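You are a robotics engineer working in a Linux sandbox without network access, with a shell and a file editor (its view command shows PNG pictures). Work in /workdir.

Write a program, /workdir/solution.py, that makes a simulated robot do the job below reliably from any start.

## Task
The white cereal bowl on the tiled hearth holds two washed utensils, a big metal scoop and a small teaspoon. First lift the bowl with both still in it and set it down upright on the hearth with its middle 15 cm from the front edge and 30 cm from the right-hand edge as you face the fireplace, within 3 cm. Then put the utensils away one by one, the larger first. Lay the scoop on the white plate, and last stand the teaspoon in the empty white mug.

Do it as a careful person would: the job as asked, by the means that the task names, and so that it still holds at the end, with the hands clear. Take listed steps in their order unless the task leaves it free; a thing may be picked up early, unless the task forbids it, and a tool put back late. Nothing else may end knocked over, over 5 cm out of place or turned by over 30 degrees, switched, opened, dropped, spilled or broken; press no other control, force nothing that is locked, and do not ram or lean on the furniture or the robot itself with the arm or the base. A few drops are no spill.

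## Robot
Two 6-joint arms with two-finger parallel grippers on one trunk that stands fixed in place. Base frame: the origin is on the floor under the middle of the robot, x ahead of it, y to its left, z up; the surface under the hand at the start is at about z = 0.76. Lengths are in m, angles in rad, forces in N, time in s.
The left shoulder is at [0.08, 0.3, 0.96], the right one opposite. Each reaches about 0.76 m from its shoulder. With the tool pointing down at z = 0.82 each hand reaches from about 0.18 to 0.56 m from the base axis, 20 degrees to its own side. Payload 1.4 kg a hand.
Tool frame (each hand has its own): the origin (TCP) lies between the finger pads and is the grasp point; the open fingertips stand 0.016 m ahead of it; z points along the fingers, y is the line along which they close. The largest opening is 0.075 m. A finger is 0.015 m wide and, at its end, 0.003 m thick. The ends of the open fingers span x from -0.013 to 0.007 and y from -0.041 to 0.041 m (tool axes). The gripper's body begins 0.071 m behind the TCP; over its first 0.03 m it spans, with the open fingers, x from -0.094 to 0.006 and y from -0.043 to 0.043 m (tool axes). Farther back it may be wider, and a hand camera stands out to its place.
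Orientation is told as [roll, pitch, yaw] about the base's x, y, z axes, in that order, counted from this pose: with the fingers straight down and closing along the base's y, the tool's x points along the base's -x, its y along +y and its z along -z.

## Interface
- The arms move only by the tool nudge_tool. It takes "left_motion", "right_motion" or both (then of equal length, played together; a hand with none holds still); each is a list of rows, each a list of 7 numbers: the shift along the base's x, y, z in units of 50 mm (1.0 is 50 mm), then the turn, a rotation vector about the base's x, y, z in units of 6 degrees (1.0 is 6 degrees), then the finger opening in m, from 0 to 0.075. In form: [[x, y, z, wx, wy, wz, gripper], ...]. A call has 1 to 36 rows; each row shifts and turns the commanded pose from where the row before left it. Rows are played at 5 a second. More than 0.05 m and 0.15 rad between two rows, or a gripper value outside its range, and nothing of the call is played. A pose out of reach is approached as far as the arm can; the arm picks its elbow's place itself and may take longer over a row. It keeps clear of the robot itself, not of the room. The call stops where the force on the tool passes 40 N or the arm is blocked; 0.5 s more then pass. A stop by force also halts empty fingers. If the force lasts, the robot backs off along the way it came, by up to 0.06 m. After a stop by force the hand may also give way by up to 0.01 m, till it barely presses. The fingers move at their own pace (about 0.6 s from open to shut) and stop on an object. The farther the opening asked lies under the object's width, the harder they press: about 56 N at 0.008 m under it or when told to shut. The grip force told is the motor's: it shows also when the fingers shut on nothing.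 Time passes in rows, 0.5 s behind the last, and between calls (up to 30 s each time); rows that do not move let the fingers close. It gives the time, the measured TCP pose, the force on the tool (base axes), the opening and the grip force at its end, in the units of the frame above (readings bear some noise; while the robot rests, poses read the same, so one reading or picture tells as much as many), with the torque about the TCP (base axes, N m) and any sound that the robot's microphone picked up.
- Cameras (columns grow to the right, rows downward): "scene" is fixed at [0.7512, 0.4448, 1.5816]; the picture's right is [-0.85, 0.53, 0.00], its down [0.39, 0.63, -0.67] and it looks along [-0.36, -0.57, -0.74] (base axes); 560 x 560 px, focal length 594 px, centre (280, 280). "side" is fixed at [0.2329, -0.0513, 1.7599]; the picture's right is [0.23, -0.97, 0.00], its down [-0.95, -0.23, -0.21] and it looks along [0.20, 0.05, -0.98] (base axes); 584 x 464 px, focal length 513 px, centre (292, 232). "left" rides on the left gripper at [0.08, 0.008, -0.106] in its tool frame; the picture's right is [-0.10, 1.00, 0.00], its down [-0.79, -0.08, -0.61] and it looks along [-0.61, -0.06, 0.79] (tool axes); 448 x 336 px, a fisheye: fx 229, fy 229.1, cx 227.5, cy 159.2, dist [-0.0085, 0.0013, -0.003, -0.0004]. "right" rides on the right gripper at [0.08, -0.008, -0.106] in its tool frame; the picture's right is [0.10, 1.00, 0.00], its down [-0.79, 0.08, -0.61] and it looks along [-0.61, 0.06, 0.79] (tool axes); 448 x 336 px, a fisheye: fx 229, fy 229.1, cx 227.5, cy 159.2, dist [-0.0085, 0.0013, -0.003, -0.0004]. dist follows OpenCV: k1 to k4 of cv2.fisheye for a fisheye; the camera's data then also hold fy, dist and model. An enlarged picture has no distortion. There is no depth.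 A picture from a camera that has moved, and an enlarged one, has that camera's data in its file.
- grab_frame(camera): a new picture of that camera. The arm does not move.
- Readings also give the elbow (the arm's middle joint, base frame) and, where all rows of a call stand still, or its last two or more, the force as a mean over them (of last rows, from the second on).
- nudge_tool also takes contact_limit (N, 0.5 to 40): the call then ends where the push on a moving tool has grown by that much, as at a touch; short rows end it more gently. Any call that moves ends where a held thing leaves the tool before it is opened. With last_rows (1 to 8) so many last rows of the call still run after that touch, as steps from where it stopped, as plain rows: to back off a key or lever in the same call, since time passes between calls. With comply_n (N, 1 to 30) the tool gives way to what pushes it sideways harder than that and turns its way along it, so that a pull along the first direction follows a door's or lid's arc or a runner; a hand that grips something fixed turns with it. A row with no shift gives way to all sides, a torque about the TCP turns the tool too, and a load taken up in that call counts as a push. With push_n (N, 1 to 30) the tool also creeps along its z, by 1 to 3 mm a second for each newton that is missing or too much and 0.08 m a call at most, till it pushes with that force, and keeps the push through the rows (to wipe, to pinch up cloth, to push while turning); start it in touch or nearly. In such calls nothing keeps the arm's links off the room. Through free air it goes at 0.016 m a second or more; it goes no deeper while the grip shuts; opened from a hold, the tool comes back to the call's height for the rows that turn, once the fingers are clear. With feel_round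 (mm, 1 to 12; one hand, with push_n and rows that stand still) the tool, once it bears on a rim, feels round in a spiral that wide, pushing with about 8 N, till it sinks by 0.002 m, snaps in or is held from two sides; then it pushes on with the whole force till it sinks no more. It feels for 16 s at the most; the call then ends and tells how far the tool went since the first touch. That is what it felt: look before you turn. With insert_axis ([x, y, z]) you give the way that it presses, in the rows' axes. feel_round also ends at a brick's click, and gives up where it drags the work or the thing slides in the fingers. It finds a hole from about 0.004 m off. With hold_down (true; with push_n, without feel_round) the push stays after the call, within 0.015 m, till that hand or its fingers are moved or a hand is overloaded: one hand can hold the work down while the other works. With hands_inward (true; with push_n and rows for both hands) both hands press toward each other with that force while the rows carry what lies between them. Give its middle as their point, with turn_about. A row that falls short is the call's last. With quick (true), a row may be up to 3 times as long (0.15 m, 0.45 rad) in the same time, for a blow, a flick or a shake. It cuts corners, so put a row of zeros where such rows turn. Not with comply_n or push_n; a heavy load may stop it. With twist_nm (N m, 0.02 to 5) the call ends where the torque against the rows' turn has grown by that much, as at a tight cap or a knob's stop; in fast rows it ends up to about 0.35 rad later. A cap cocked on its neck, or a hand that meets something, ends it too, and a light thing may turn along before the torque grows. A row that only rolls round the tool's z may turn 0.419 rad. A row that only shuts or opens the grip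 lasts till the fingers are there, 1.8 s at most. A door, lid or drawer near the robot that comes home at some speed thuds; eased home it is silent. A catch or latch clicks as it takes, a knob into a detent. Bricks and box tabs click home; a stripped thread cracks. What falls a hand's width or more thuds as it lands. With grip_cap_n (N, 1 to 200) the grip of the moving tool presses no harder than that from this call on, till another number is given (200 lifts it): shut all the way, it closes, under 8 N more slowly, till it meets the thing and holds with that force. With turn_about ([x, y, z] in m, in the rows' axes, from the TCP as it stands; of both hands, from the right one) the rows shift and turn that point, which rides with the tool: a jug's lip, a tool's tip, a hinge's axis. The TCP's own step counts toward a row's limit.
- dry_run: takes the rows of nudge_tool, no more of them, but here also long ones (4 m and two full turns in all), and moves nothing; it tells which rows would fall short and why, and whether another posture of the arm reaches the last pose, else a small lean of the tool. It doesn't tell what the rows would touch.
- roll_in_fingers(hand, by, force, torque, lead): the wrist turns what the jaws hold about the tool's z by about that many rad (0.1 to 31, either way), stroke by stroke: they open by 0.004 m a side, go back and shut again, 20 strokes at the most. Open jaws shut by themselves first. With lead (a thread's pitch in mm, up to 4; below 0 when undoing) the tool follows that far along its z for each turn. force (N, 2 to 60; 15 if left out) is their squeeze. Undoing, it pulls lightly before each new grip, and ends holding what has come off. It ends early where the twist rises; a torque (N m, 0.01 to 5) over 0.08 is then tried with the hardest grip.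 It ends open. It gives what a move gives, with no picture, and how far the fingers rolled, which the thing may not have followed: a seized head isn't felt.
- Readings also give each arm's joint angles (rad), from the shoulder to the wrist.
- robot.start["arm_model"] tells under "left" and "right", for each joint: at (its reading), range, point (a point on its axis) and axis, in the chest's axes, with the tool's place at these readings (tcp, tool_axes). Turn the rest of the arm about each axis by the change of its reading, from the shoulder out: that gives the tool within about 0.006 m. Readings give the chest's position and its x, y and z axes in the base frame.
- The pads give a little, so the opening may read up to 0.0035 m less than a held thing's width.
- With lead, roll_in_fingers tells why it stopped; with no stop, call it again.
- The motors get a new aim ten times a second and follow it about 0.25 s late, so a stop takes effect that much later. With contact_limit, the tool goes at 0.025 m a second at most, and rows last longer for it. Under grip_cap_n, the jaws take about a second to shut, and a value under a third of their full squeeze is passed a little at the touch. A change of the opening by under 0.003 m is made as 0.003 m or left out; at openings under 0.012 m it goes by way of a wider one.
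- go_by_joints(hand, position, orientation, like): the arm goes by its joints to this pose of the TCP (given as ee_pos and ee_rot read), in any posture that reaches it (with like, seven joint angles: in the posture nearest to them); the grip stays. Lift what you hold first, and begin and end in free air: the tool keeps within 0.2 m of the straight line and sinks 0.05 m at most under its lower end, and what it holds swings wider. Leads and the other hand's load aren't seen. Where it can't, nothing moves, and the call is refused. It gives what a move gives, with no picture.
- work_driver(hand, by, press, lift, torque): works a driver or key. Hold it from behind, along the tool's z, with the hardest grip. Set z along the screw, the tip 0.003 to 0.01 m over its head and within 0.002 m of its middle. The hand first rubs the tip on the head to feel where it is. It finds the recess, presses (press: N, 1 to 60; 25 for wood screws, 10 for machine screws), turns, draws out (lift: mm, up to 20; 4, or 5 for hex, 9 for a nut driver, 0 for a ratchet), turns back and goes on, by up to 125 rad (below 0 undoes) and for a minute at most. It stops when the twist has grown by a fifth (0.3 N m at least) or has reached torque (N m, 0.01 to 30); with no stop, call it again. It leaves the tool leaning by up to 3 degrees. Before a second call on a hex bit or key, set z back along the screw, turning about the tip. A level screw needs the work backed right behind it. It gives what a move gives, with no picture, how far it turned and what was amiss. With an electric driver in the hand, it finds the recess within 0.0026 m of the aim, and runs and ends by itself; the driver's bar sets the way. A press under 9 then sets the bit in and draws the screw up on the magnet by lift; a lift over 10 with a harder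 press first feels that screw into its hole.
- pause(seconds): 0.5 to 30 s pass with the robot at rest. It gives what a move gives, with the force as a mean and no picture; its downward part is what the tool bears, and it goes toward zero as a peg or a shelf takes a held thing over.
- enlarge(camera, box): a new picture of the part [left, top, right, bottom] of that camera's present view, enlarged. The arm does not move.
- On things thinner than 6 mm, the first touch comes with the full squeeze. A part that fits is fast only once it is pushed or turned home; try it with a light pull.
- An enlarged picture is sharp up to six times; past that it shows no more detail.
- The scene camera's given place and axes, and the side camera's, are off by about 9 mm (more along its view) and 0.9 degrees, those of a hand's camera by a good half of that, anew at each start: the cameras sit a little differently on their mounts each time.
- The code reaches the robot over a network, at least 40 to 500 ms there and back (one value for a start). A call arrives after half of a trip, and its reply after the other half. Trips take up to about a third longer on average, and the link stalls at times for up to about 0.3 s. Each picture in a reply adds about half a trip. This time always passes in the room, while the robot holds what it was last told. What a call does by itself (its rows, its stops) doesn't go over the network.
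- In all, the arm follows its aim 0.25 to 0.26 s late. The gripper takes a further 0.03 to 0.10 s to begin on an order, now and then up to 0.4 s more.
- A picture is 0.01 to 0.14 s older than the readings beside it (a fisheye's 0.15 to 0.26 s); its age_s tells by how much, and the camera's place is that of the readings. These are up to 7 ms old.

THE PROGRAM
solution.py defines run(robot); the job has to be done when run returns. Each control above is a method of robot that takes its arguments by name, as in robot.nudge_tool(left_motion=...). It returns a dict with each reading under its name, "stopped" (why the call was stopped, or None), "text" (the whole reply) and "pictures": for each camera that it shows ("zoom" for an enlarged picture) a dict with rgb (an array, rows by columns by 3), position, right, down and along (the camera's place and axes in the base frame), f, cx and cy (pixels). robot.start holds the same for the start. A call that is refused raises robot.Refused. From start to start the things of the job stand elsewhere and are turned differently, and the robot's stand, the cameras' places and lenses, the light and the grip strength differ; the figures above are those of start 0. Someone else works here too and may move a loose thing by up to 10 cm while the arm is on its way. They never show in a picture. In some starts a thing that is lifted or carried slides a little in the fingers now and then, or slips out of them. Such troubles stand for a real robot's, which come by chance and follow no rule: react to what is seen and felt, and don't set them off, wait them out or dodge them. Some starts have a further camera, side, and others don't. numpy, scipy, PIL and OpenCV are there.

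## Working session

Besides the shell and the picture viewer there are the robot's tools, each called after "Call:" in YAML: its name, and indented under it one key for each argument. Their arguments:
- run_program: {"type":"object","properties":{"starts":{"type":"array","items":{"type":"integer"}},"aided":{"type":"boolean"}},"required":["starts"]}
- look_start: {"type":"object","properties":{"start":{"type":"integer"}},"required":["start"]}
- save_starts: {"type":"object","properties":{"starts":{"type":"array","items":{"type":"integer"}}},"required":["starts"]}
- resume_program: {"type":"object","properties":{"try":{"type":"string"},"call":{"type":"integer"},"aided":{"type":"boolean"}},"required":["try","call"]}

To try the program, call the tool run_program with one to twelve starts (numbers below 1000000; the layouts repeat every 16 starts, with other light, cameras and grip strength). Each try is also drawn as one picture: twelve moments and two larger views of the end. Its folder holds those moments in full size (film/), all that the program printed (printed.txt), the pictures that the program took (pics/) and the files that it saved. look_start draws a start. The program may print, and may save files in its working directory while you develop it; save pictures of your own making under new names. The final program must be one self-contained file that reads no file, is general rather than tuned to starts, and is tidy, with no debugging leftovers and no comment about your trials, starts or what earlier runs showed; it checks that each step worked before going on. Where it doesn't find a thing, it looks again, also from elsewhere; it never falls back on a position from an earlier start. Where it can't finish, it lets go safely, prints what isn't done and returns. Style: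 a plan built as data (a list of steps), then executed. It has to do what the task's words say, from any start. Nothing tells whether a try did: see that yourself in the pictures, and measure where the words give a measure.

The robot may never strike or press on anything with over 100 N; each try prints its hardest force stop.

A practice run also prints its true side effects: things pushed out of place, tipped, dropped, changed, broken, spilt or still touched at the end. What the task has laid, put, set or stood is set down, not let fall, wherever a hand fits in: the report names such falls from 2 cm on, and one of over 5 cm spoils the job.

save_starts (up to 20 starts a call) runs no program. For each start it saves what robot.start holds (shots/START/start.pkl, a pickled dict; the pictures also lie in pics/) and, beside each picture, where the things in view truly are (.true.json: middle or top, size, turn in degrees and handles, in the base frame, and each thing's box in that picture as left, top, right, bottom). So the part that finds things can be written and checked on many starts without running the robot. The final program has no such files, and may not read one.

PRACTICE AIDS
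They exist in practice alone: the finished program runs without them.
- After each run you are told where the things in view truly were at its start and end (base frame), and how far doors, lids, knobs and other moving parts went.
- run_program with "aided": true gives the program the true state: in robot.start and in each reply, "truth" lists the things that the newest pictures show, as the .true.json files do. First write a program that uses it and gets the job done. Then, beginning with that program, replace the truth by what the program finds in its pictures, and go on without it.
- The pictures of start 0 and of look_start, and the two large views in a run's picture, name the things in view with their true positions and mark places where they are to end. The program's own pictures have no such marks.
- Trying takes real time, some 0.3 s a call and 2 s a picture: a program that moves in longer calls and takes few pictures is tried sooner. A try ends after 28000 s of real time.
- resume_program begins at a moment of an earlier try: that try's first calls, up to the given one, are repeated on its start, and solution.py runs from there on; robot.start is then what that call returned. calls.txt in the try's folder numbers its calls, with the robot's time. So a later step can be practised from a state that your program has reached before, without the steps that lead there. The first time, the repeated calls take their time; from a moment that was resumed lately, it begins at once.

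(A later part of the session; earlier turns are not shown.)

View /workdir/v/m_scene_0.png

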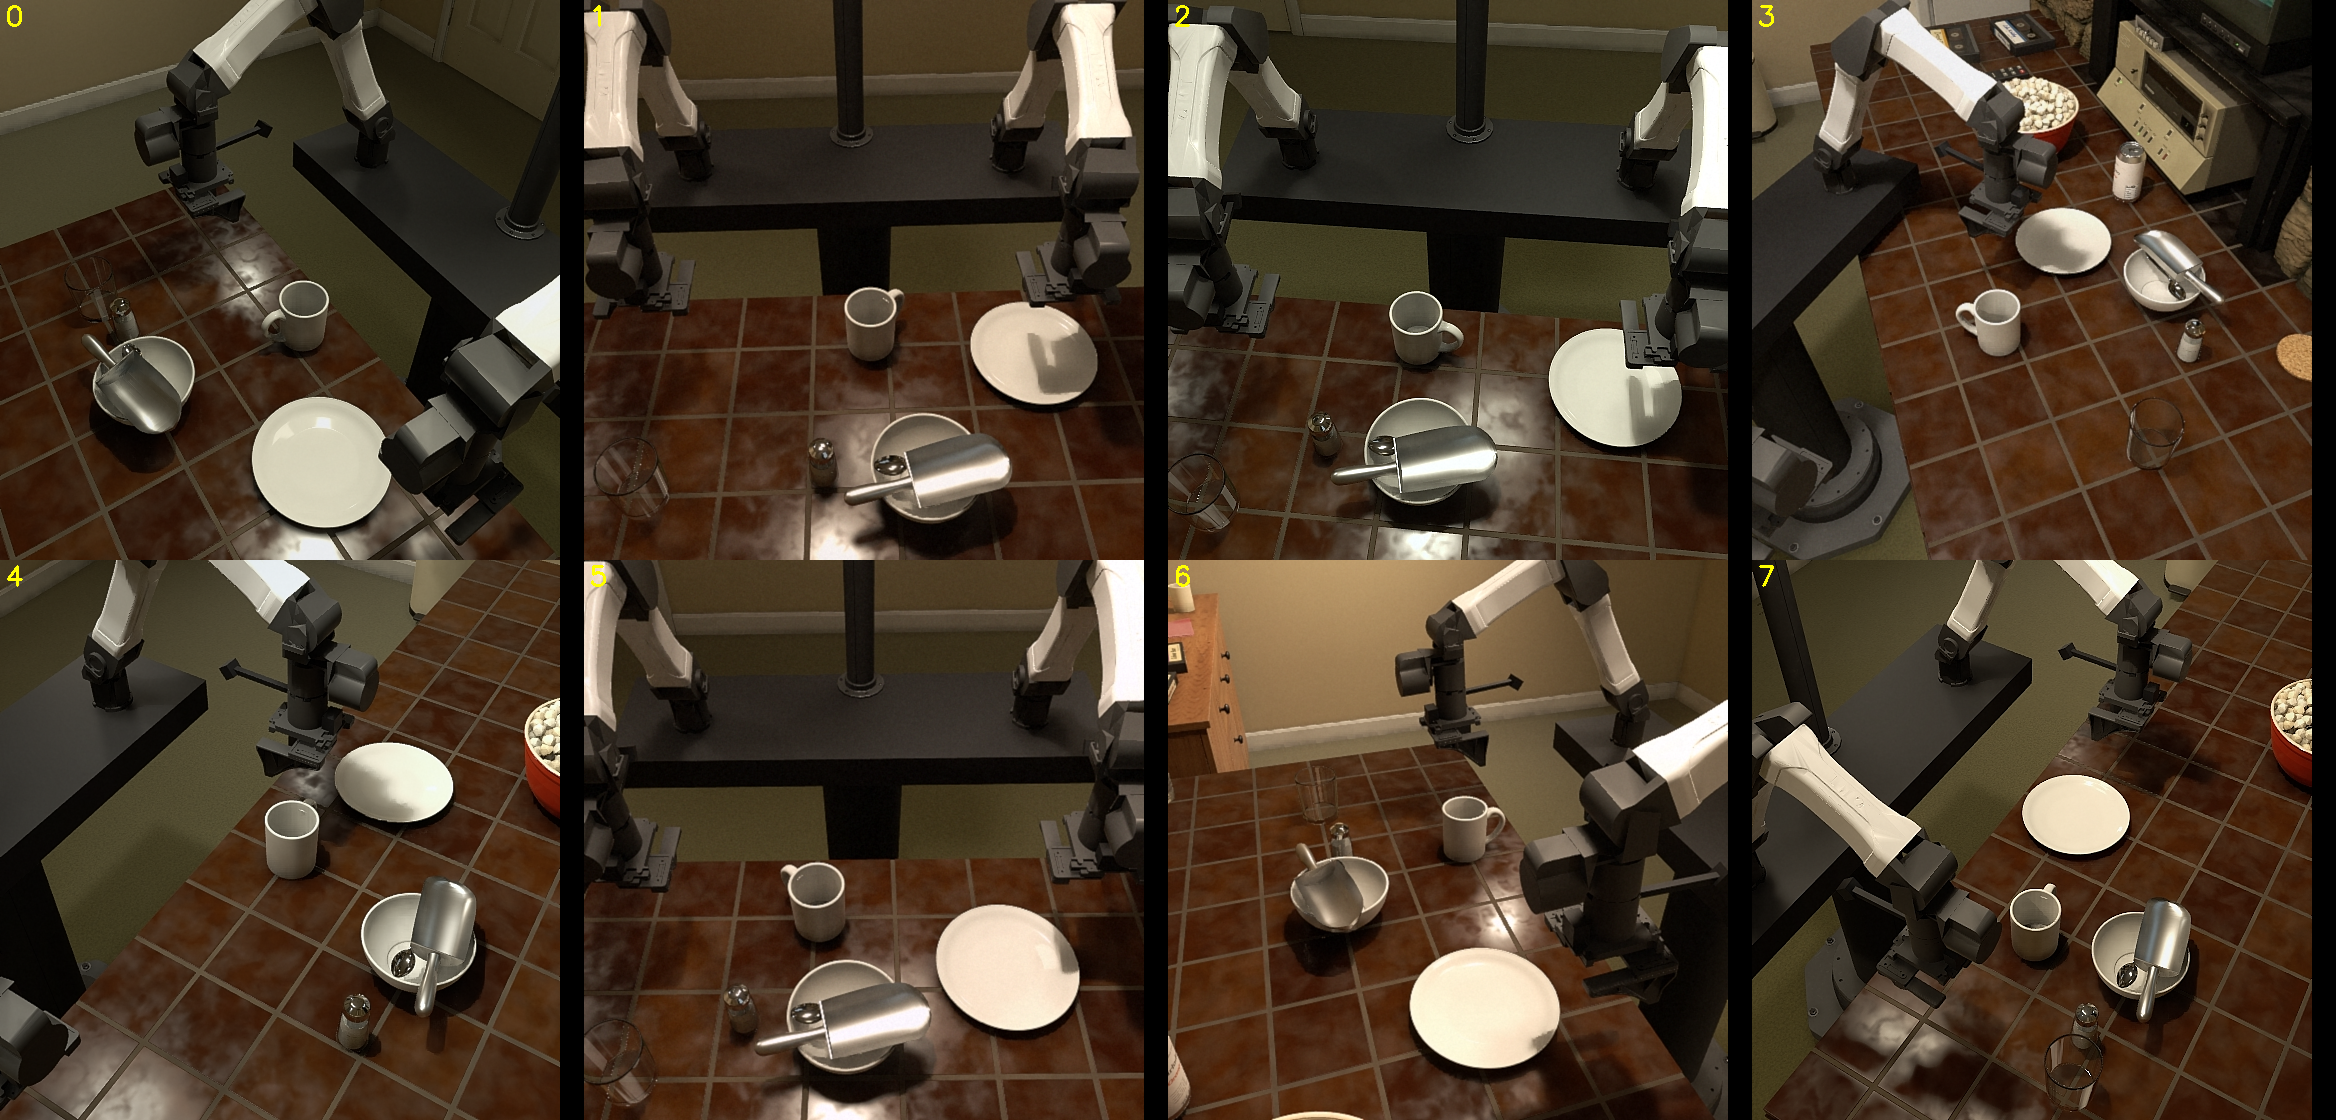

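View /workdir/v/m_scene_1.png

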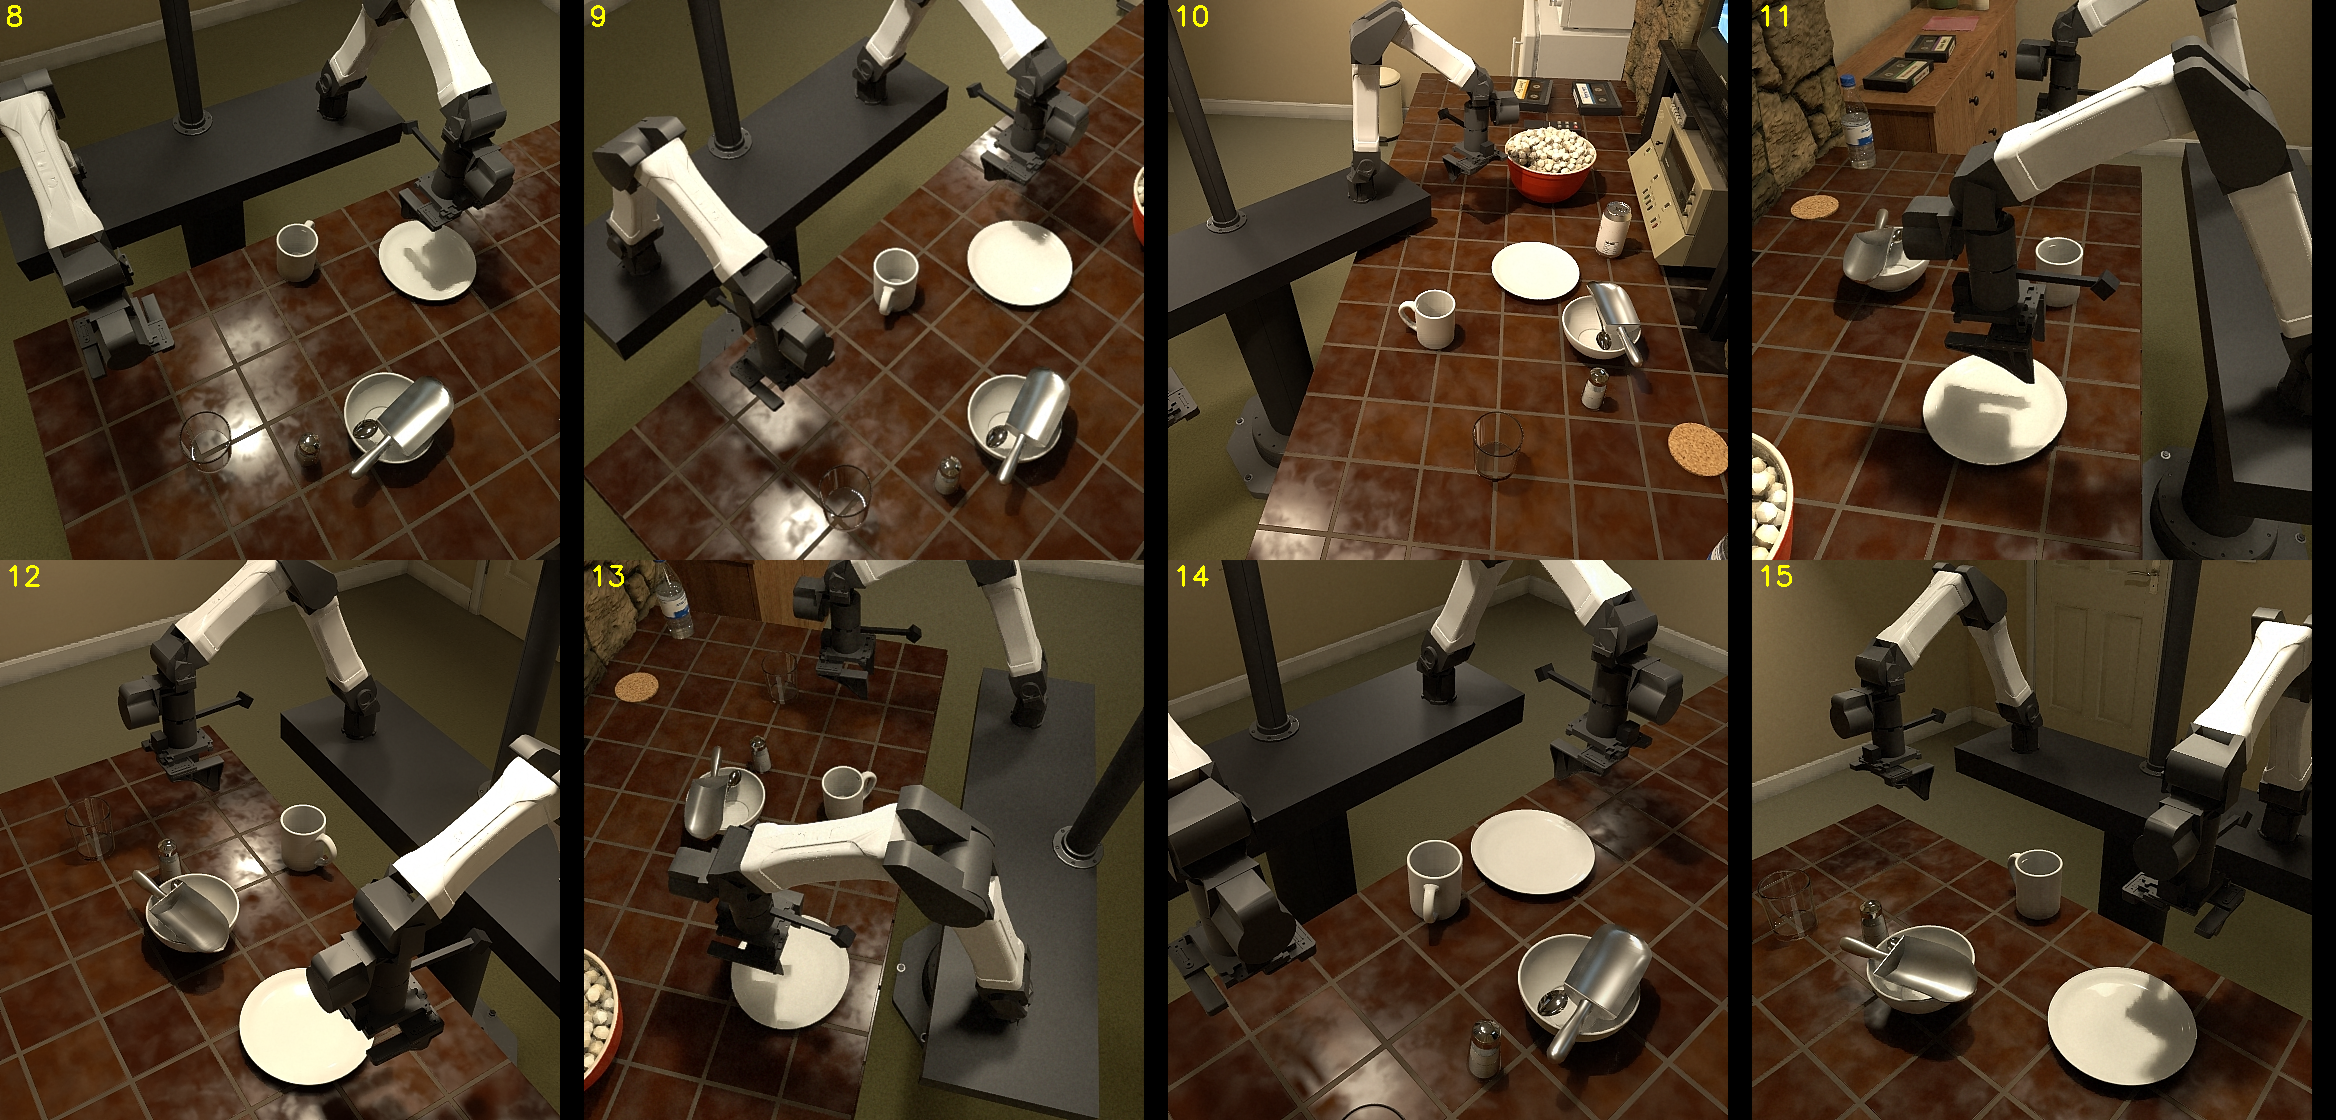

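View /workdir/v/m_side_0.png

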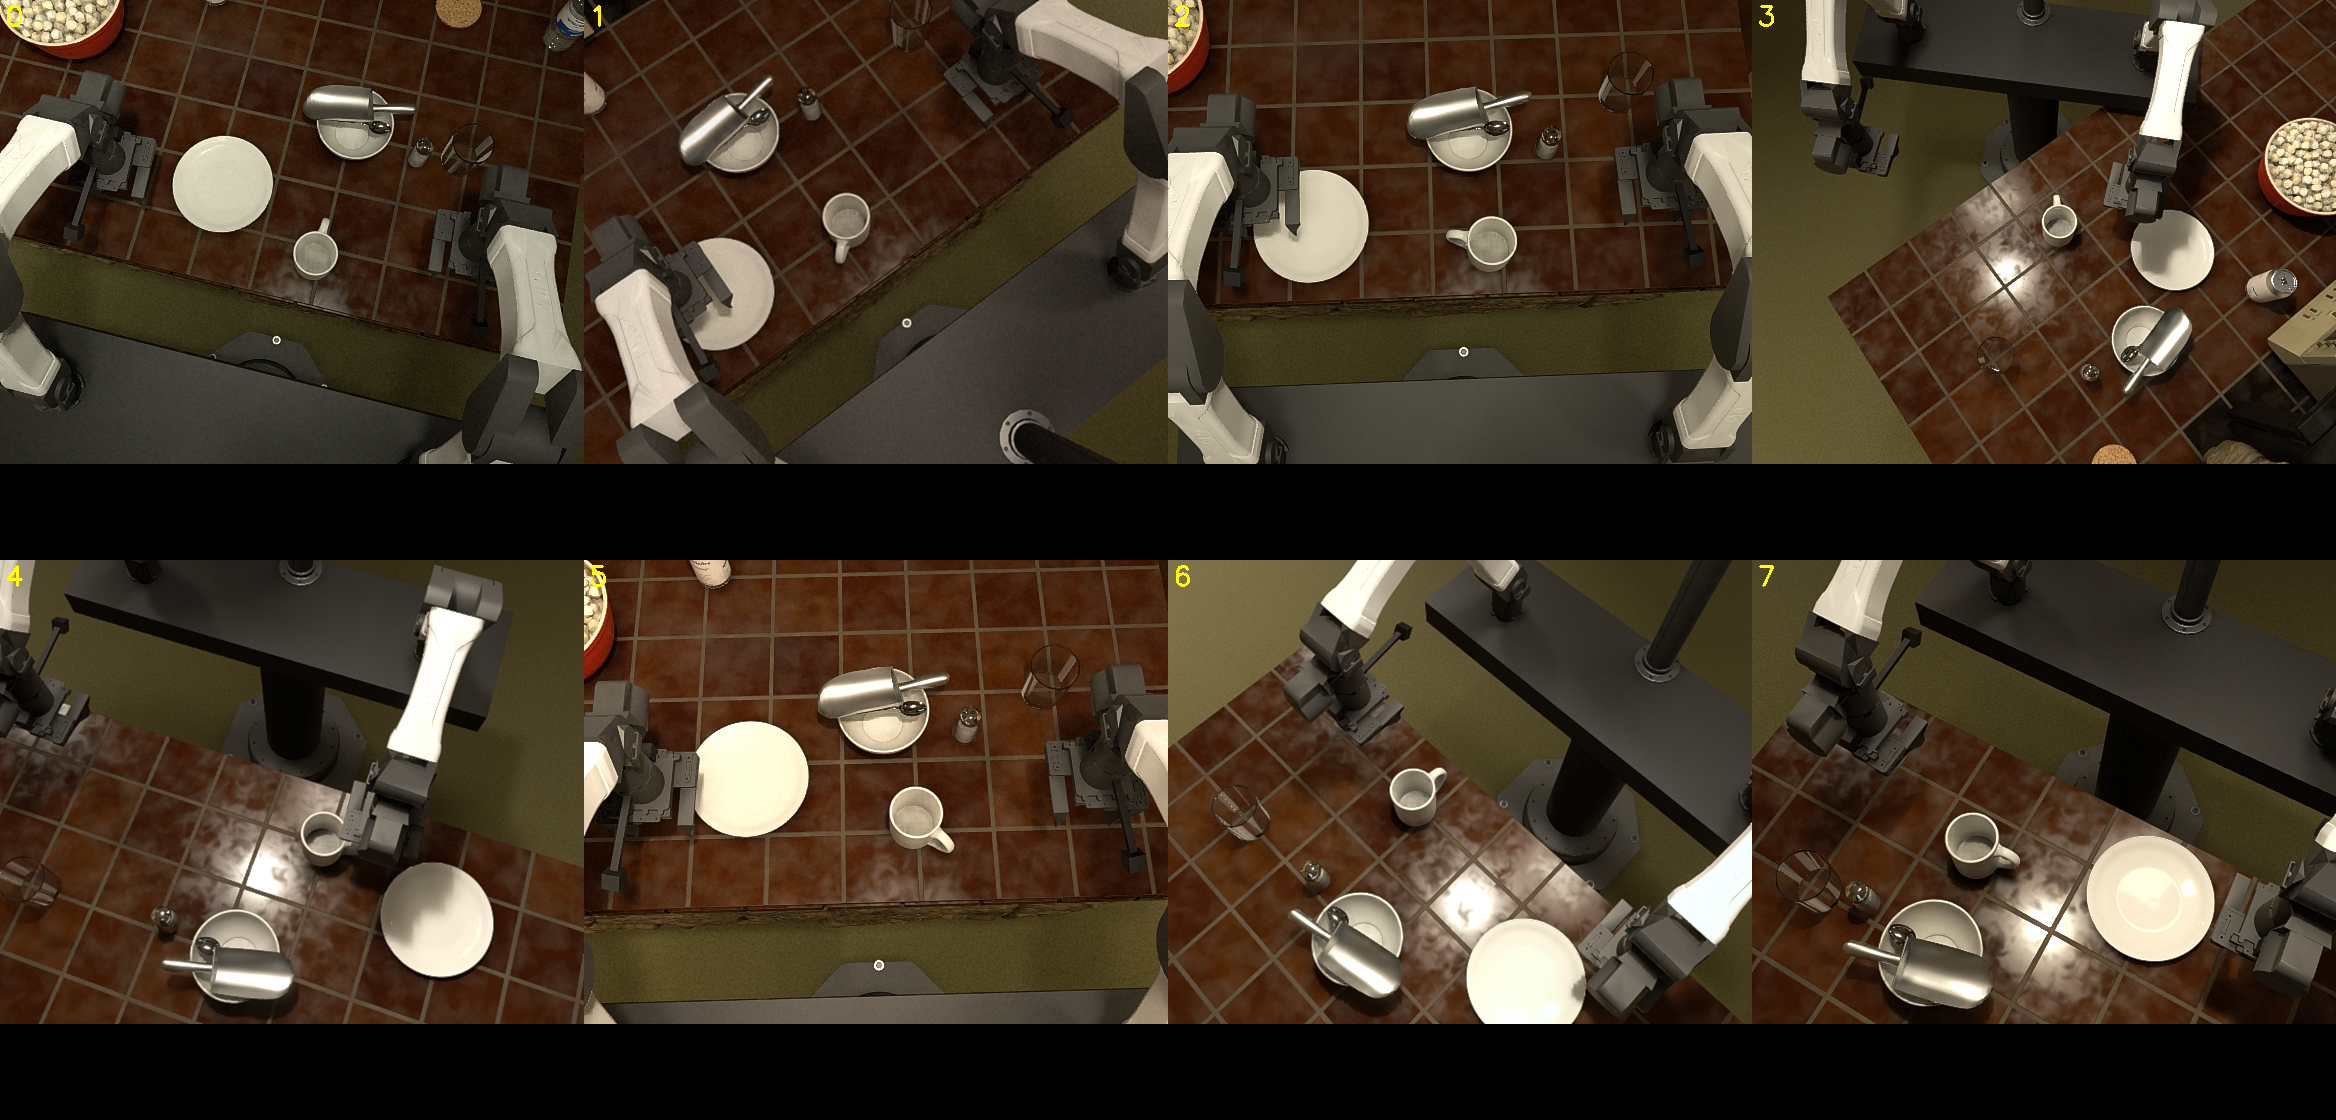

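View /workdir/v/m_side_1.png

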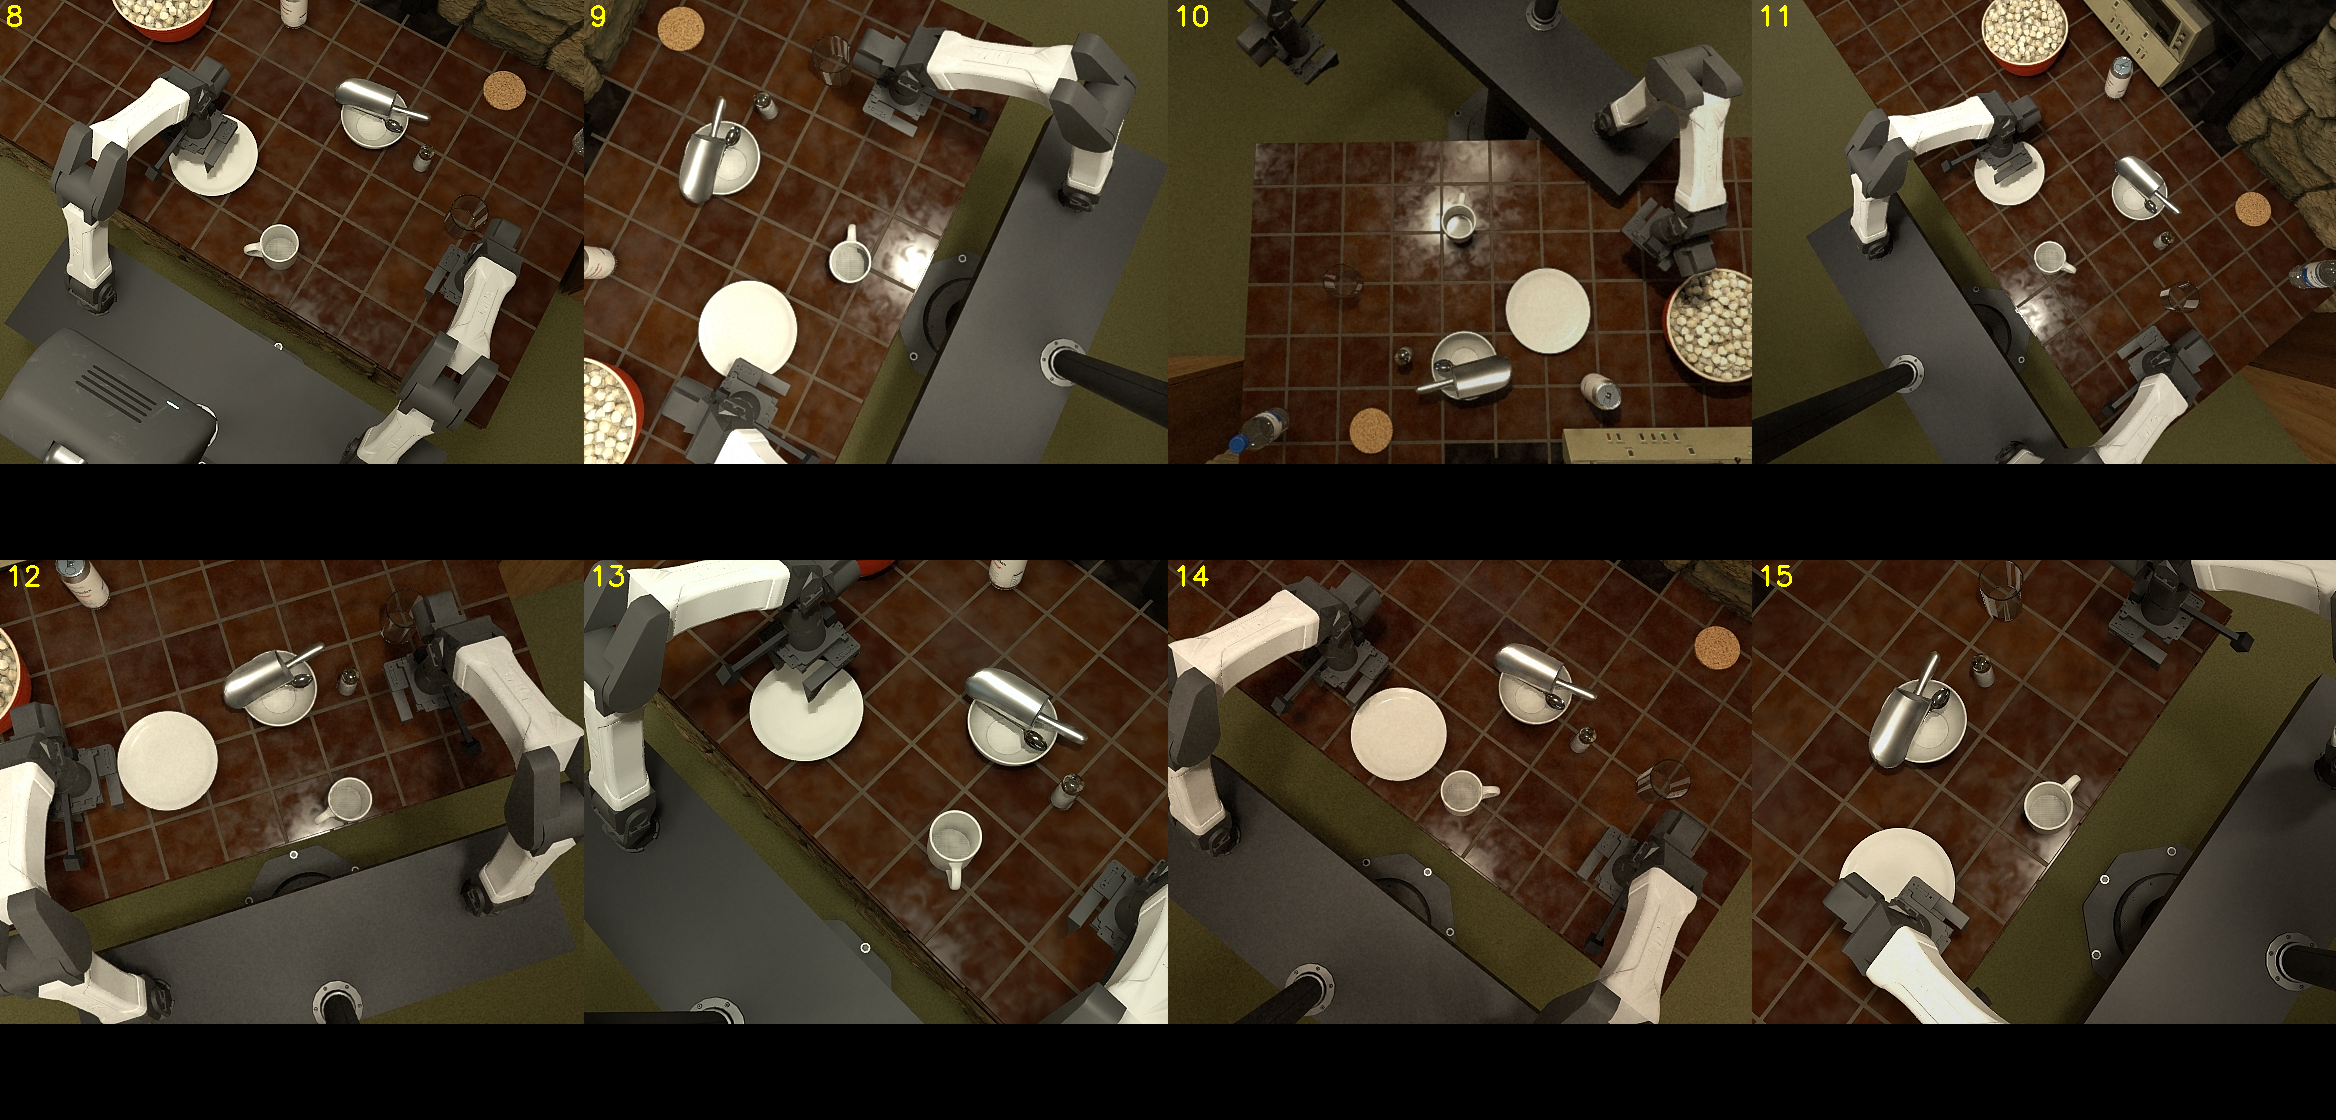

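Call:
save_starts:
  starts: [16,17,18,19,20,21,22,23,24,25,26,27,28,29,30,31,1000,54321,777777,999999]

```text
shots/16: start.pkl, pics/000_scene.true.json, pics/000_right.true.json, pics/000_left.true.json, pics/000_side.true.json
shots/17: start.pkl, pics/000_scene.true.json, pics/000_right.true.json, pics/000_left.true.json, pics/000_side.true.json
shots/18: start.pkl, pics/000_scene.true.json, pics/000_right.true.json, pics/000_left.true.json, pics/000_side.true.json
shots/19: start.pkl, pics/000_scene.true.json, pics/000_right.true.json, pics/000_left.true.json, pics/000_side.true.json
shots/20: start.pkl, pics/000_scene.true.json, pics/000_right.true.json, pics/000_left.true.json, pics/000_side.true.json
shots/21: start.pkl, pics/000_scene.true.json, pics/000_right.true.json, pics/000_left.true.json, pics/000_side.true.json
shots/22: start.pkl, pics/000_scene.true.json, pics/000_right.true.json, pics/000_left.true.json, pics/000_side.true.json
shots/23: start.pkl, pics/000_scene.true.json, pics/000_right.true.json, pics/000_left.true.json, pics/000_side.true.json
shots/24: start.pkl, pics/000_scene.true.json, pics/000_right.true.json, pics/000_left.true.json, pics/000_side.true.json
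shots/25: start.pkl, pics/000_scene.true.json, pics/000_right.true.json, pics/000_left.true.json, pics/000_side.true.json
shots/26: start.pkl, pics/000_scene.true.json, pics/000_right.true.json, pics/000_left.true.json, pics/000_side.true.json
shots/27: start.pkl, pics/000_scene.true.json, pics/000_right.true.json, pics/000_left.true.json, pics/000_side.true.json
shots/28: start.pkl, pics/000_scene.true.json, pics/000_right.true.json, pics/000_left.true.json, pics/000_side.true.json
shots/29: start.pkl, pics/000_scene.true.json, pics/000_right.true.json, pics/000_left.true.json, pics/000_side.true.json
shots/30: start.pkl, pics/000_scene.true.json, pics/000_right.true.json, pics/000_left.true.json, pics/000_side.true.json
shots/31: start.pkl, pics/000_scene.true.json, pics/000_right.true.json, pics/000_left.true.json, pics/000_side.true.json
shots/1000: start.pkl, pics/000_scene.true.json, pics/000_right.true.json, pics/000_left.true.json, pics/000_side.true.json
shots/54321: start.pkl, pics/000_scene.true.json, pics/000_right.true.json, pics/000_left.true.json, pics/000_side.true.json
shots/777777: start.pkl, pics/000_scene.true.json, pics/000_right.true.json, pics/000_left.true.json, pics/000_side.true.json
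shots/999999: start.pkl, pics/000_scene.true.json, pics/000_right.true.json, pics/000_left.true.json, pics/000_side.true.json
```

```bash
cd /workdir; cat > solution.py <<'EOF'
import numpy as np, pickle
def run(robot):
    s = robot.start
    print([k for k in s])
    print(s.get('truth'))
    out = {}
    for cam in ['scene','side']:
        p = s['pictures'][cam]
        c = np.array([0.578,-0.02,0.83]) - p['position']
        u = p['cx']+p['f']*c@p['right']/(c@p['along']); v = p['cy']+p['f']*c@p['down']/(c@p['along'])
        r = robot.enlarge(camera=cam, box=[int(u-85),int(v-85),int(u+85),int(v+85)])
        print(r['text']); print({k:(v if k!='rgb' else v.shape) for k,v in r['pictures']['zoom'].items()})
    r = robot.enlarge(camera='right', box=[124,80,324,280])
    print(r['text']); print({k:(v if k!='rgb' else v.shape) for k,v in r['pictures']['zoom'].items()})
    r = robot.enlarge(camera='right', box=[0,0,448,336])
    print(r['text']); print({k:(v if k!='rgb' else v.shape) for k,v in r['pictures']['zoom'].items()})
    r = robot.dry_run(right_motion=[[8,0,1,0,0,0,0.075]])
    print(r)
    r = robot.nudge_tool(right_motion=[[0,0,0.5,0,0,0,0.075]]*4)
    print({k:v for k,v in r.items() if k!='pictures'}, list(r['pictures']))
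    r = robot.nudge_tool(right_motion=[[0.2,0.3,0,0,-0.4,0,0.075]]*12)
    print(r['text'], list(r['pictures']))
    r = robot.grab_frame(camera='right')
    print(r['text'], list(r['pictures']))
    r = robot.pause(seconds=1)
    print(r['text'], list(r['pictures']))
EOF
```

```text
(no output)
```

Call:
run_program:
  starts: [2]
  aided: true

```text
start 2: the program ran to its end; ended at 7 s after 9 calls; force stops 0; side effects: none; picture: runs/003_start2/film.png
truly, at the start (base frame, m): cereal bowl middle [0.578, -0.02, 0.794], turned -90.0 degrees; hearth front strip top [0.445, 0.4, 0.76], turned -90.0 degrees; popcorn scoop middle [0.604, -0.024, 0.841], turned -76.0 degrees; side plate middle [0.43, 0.258, 0.77], turned -139.0 degrees; teaspoon middle [0.578, -0.021, 0.824], turned -90.0 degrees; mug middle [0.382, -0.032, 0.807], turned 75.0 degrees; salt shaker middle [0.558, -0.16, 0.804], turned -90.0 degrees; tumbler middle [0.66, -0.3, 0.806], turned -90.0 degrees; popcorn bowl middle [0.765, 0.537, 0.825], turned -90.0 degrees
truly, at the end (base frame, m): cereal bowl middle [0.578, -0.02, 0.794], turned -90.0 degrees; hearth front strip top [0.445, 0.4, 0.76], turned -90.0 degrees; popcorn scoop middle [0.604, -0.024, 0.841], turned -76.0 degrees; side plate middle [0.43, 0.258, 0.77], turned -139.0 degrees; teaspoon middle [0.578, -0.021, 0.824], turned -90.0 degrees; mug middle [0.382, -0.032, 0.807], turned 75.0 degrees; salt shaker middle [0.558, -0.16, 0.804], turned -90.0 degrees; tumbler middle [0.66, -0.3, 0.806], turned -90.0 degrees; popcorn bowl middle [0.765, 0.537, 0.825], turned -90.0 degrees
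0.837]]}, {'name': 'side plate', 'centre': [0.43, 0.258, 0.77], 'size': [0.2, 0.197, 0.02], 'yaw': -139.0, 'tilt': 0, 'foot_top_z': [0.76, 0.78]}, {'name': 'teaspoon', 'centre': [0.578, -0.021, 0.824], 'size': [0.14, 0.029, 0.014], 'yaw': -90.0, 'tilt': 0, 'foot_top_z': [0.817, 0.832], 'handles': [[0.578, -0.002, 0.824]]}, {'name': 'mug', 'centre': [0.382, -0.032, 0.807], 'size': [0.116, 0.078, 0.095], 'yaw': 75.0, 'tilt': 0, 'foot_top_z': [0.76, 0.855], 'handles': [[0.396, 0.02, 0.815]]}, {'name': 'salt shaker', 'centre': [0.558, -0.16, 0.804], 'size': [0.042, 0.042, 0.088], 'yaw': -90.0, 'tilt': 0, 'foot_top_z': [0.76, 0.848]}, {'name': 'tumbler', 'centre': [0.66, -0.3, 0.806], 'size': [0.08, 0.078, 0.092], 'yaw': -90.0, 'tilt': 0, 'foot_top_z': [0.76, 0.852]}, {'name': 'popcorn bowl', 'centre': [0.765, 0.537, 0.825], 'size': [0.24, 0.24, 0.129], 'yaw': -90.0, 'tilt': 0, 'foot_top_z': [0.76, 0.889]}]} []
time: 4.9
left_ee_pos: [0.3978, 0.2988, 0.8854]
left_ee_rot: [-0.007, -0.003, -0.005]
left_contact_force: [-0.5, 0.3, -0.5]
left_torque: [-0.02, 0.0, -0.04]
left_width: 0.0749
left_gripper_force: 0.1
left_joint angles: [0.002, 0.466, 0.0, 1.625, 1.047, 1.564, -0.005]
left_elbow: [0.1991, 0.3001, 1.1961]
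right_ee_pos: [0.5154, -0.1218, 0.9868]
right_ee_rot: [-0.014, -0.504, 0.012]
right_contact_force: [-5.8, -3.1, -2.8]
right_torque: [0.05, 0.11, 0.11]
right_width: 0.0749
right_gripper_force: 0.0
right_joint angles: [0.41, 0.6, 0.0, 1.044, 1.033, 1.773, 0.354]
right_elbow: [0.2152, -0.232, 1.178]
right joints allow a turn about the tool's z of: [1.745, -2.443]
chest position: [-0.0003, 0.0001, 0.9599]
chest axes: [[1.0, 0.0, 0.0], [0.0, 1.0, 0.0], [0.0, 0.0, 1.0]] []
taken ['right']
time: 6.5
left_ee_pos: [0.3978, 0.2988, 0.8854]
left_ee_rot: [-0.007, -0.003, -0.005]
left_contact_force: [0.3, -0.5, 0.1]
left_mean force: [0.04, -0.14, -0.02]
left_torque: [0.0, -0.02, 0.01]
left_width: 0.0749
left_gripper_force: 0.0
left_joint angles: [0.002, 0.466, 0.0, 1.625, 1.047, 1.564, -0.005]
left_elbow: [0.1991, 0.3001, 1.1961]
right_ee_pos: [0.5153, -0.1216, 0.9869]
right_ee_rot: [-0.014, -0.504, 0.014]
right_contact_force: [-5.4, -3.0, -2.3]
right_mean force: [-5.16, -3.0, -1.97]
right_torque: [0.0, 0.06, 0.06]
right_width: 0.0749
right_gripper_force: 0.0
right_joint angles: [0.412, 0.6, 0.0, 1.044, 1.033, 1.773, 0.354]
right_elbow: [0.2152, -0.232, 1.178]
chest position: [-0.0003, 0.0001, 0.9599]
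chest axes: [[1.0, 0.0, 0.0], [0.0, 1.0, 0.0], [0.0, 0.0, 1.0]] []
```

```bash
cd /workdir; ls -R runs | head -60; cat runs/003_start2/calls.txt; cut -c1-700 runs/003_start2/printed.txt | head -30
```

```text
runs:
003_start2

runs/003_start2:
calls.txt
film
film.png
pics
printed.txt
solution.py

runs/003_start2/film:
00_0s.png
01_0s.png
02_0s.png
03_7s.png
04_7s.png
05_7s.png
06_7s.png
07_7s.png
08_7s.png
09_7s.png
10_7s.png
11_7s.png

runs/003_start2/pics:
000_left.json
000_left.png
000_right.json
000_right.png
000_scene.json
000_scene.png
000_side.json
000_side.png
001_zoom.json
001_zoom.png
002_zoom.json
002_zoom.png
003_zoom.json
003_zoom.png
004_zoom.json
004_zoom.png
008_right.json
008_right.png
1 0.1 s enlarge
2 0.2 s enlarge
3 0.3 s enlarge
4 0.4 s enlarge
5 0.5 s dry_run
6 1.9 s nudge_tool
7 4.9 s nudge_tool
8 4.9 s grab_frame
9 6.5 s pause
['stopped', 'text', 'time', 'left_ee_pos', 'left_ee_rot', 'left_contact_force', 'left_torque', 'left_width', 'left_gripper_force', 'left_joint angles', 'left_elbow', 'right_ee_pos', 'right_ee_rot', 'right_contact_force', 'right_torque', 'right_width', 'right_gripper_force', 'right_joint angles', 'right_elbow', 'chest position', 'chest axes', 'truth', 'pictures', 'arm_model']
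[{'name': 'cereal bowl', 'centre': [0.578, -0.02, 0.794], 'size': [0.15, 0.148, 0.068], 'yaw': -90.0, 'tilt': 0, 'foot_top_z': [0.76, 0.828]}, {'name': 'hearth front strip', 'top': [0.445, 0.4, 0.76], 'size': [1.76, 0.25], 'yaw': -90.0}, {'name': 'popcorn scoop', 'centre': [0.604, -0.024, 0.841], 'size': [0.219, 0.075, 0.041], 'yaw': -76.0, 'tilt': 21, 'foot_top_z': [0.797, 0.885], 'handles': [[0.622, -0.087, 0.837]]}, {'name': 'side plate', 'centre': [0.43, 0.258, 0.77], 'size': [0.2, 0.197, 0.02], 'yaw': -139.0, 'tilt': 0, 'foot_top_z': [0.76, 0.78]}, {'name': 'teaspoon', 'centre': [0.578, -0.021, 0.824], 'size': [0.14, 0.029, 0.014], 'yaw': -90.0, 'tilt': 0, 'foot_top_z': [0.817, 0.832], 
3.29 times; it has an f, cx and cy of its own
{'position': array([0.9104, 0.0552, 1.6598]), 'right': array([-0.0978,  0.9952,  0.    ]), 'down': array([ 0.792 ,  0.0778, -0.6056]), 'along': array([-0.6027, -0.0592, -0.7958]), 'f': 2151.1, 'cx': 385.4, 'cy': -299.8, 'age_s': 0.036, 'rgb': (560, 560, 3)}
2.73 times; it has an f, cx and cy of its own
{'position': array([0.1912, 0.012 , 1.8038]), 'right': array([-0.0436, -0.999 ,  0.    ]), 'down': array([-0.9773,  0.0427, -0.2075]), 'along': array([ 0.2073, -0.0091, -0.9782]), 'f': 1661.2, 'cx': 270.2, 'cy': 518.6, 'age_s': 0.046, 'rgb': (464, 584, 3)}
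1.87 times; it has an f, cx and cy of its own
{'position': array([ 0.3212, -0.3072,  0.9871]), 'right': array([-0.1076,  0.9942, -0.007 ]), 'down': array([0.7831, 0.0891, 0.6155]), 'along': array([ 0.6125,  0.0608, -0.7881]), 'f': 427.5, 'cx': 232.9, 'cy': 171.1, 'age_s': 0.175, 'rgb': (448, 448, 3)}
0.46 times; it has an f, cx and cy of its own
{'position': array([ 0.3212, -0.3072,  0.9871]), 'right': array([-0.1076,  0.9942, -0.007 ]), 'down': array([0.7831, 0.0891, 0.6155]), 'along': array([ 0.6125,  0.0608, -0.7881]), 'f': 104.5, 'cx': 223.8, 'cy': 223.8, 'age_s': 0.185, 'rgb': (448, 448, 3)}
{'stopped': None, 'text': 'right hand would fall short: row 1 (row 1: joint 4 at its end (1 is at the shoulder); short by 0.285 m and 0.0 rad; no clear posture reaches the last pose from here)', 'right hand would fall short': 'row 1 (row 1: joint 4 at its end (1 is at the shoulder); short by 0.285 m and 0.0 rad; no clear posture reaches the last pose from here)', 'truth': [{'name': 'cereal bowl', 'centre': [0.578, -0.02, 0.794], 'size': [0.15, 0.148, 0.068], 'yaw': -90.0, 'tilt': 0, 'foot_top_z': [0.76, 0.828]}, {'name': 'hearth front strip', 'top': [0.445, 0.4, 0.76], 'size': [1.76, 0.25], 'yaw': -90.0}, {'name': 'popcorn scoop', 'centre': [0.604, -0.024, 0.841], 'size': [0.219, 0.075, 0.04
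{'stopped': None, 'text': "time: 1.9\nleft_ee_pos: [0.3977, 0.2988, 0.8854]\nleft_ee_rot: [-0.007, -0.003, -0.005]\nleft_contact_force: [-0.8, 0.2, 0.3]\nleft_torque: [0.01, 0.0, 0.0]\nleft_width: 0.0749\nleft_gripper_force: 0.1\nleft_joint angles: [0.002, 0.466, 0.0, 1.625, 1.047, 1.564, -0.005]\nleft_elbow: [0.1991, 0.3001, 1.1961]\nright_ee_pos: [0.3973, -0.2995, 0.9796]\nright_ee_rot: [-0.007, 0.007, 0.011]\nright_contact_force: [-4.3, 0.0, -2.9]\nright_torque: [0.04, -0.05, -0.02]\nright_width: 0.0749\nright_gripper_force: 0.0\nright_joint angles: [0.005, 0.436, 0.0, 1.293, 1.419, 1.578, -0.005]\nright_elbow: [0.1909, -0.299, 1.199]\nright joints allow a turn about the tool's z of: [2.0
time: 4.9
left_ee_pos: [0.3978, 0.2988, 0.8854]
left_ee_rot: [-0.007, -0.003, -0.005]
left_contact_force: [-0.5, 0.3, -0.5]
left_torque: [-0.02, 0.0, -0.04]
left_width: 0.0749
left_gripper_force: 0.1
left_joint angles: [0.002, 0.466, 0.0, 1.625, 1.047, 1.564, -0.005]
left_elbow: [0.1991, 0.3001, 1.1961]
right_ee_pos: [0.5154, -0.1218, 0.9868]
right_ee_rot: [-0.014, -0.504, 0.012]
right_contact_force: [-5.8, -3.1, -2.8]
right_torque: [0.05, 0.11, 0.11]
right_width: 0.0749
right_gripper_force: 0.0
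right_joint angles: [0.41, 0.6, 0.0, 1.044, 1.033, 1.773, 0.354]
right_elbow: [0.2152, -0.232, 1.178]
right joints allow a turn about the tool's z of: [1.745, -2.443]
```

```bash
cd /workdir; cat > mont.py <<'EOF'
import sys, cv2, numpy as np
def mont(files, out, cols=3, h=None):
    ims=[cv2.imread(f) if isinstance(f,str) else f for f in files]
    if h: ims=[cv2.resize(i,(int(i.shape[1]*h/i.shape[0]),h),interpolation=cv2.INTER_AREA if h<i.shape[0] else cv2.INTER_CUBIC) for i in ims]
    H=max(i.shape[0] for i in ims); W=max(i.shape[1] for i in ims)
    rows=(len(ims)+cols-1)//cols
    M=np.zeros((rows*H,min(cols,len(ims))*W,3),np.uint8)
    for k,i in enumerate(ims):
        M[k//cols*H:k//cols*H+i.shape[0],k%cols*W:k%cols*W+i.shape[1]]=i
        if isinstance(files[k],str): cv2.putText(M,files[k].split('/')[-1][:-4],(k%cols*W+3,k//cols*H+14),0,0.45,(0,255,255),1)
    cv2.imwrite(out,M)
if __name__=='__main__':
    mont(sys.argv[4:], sys.argv[1], int(sys.argv[2]), int(sys.argv[3]) or None)
EOF
cd runs/003_start2/pics; python3 ../../../mont.py /workdir/v/a.png 3 0 001_zoom.png 002_zoom.png 003_zoom.png 004_zoom.png 008_right.png 000_right.png
```

```text
(no output)
```

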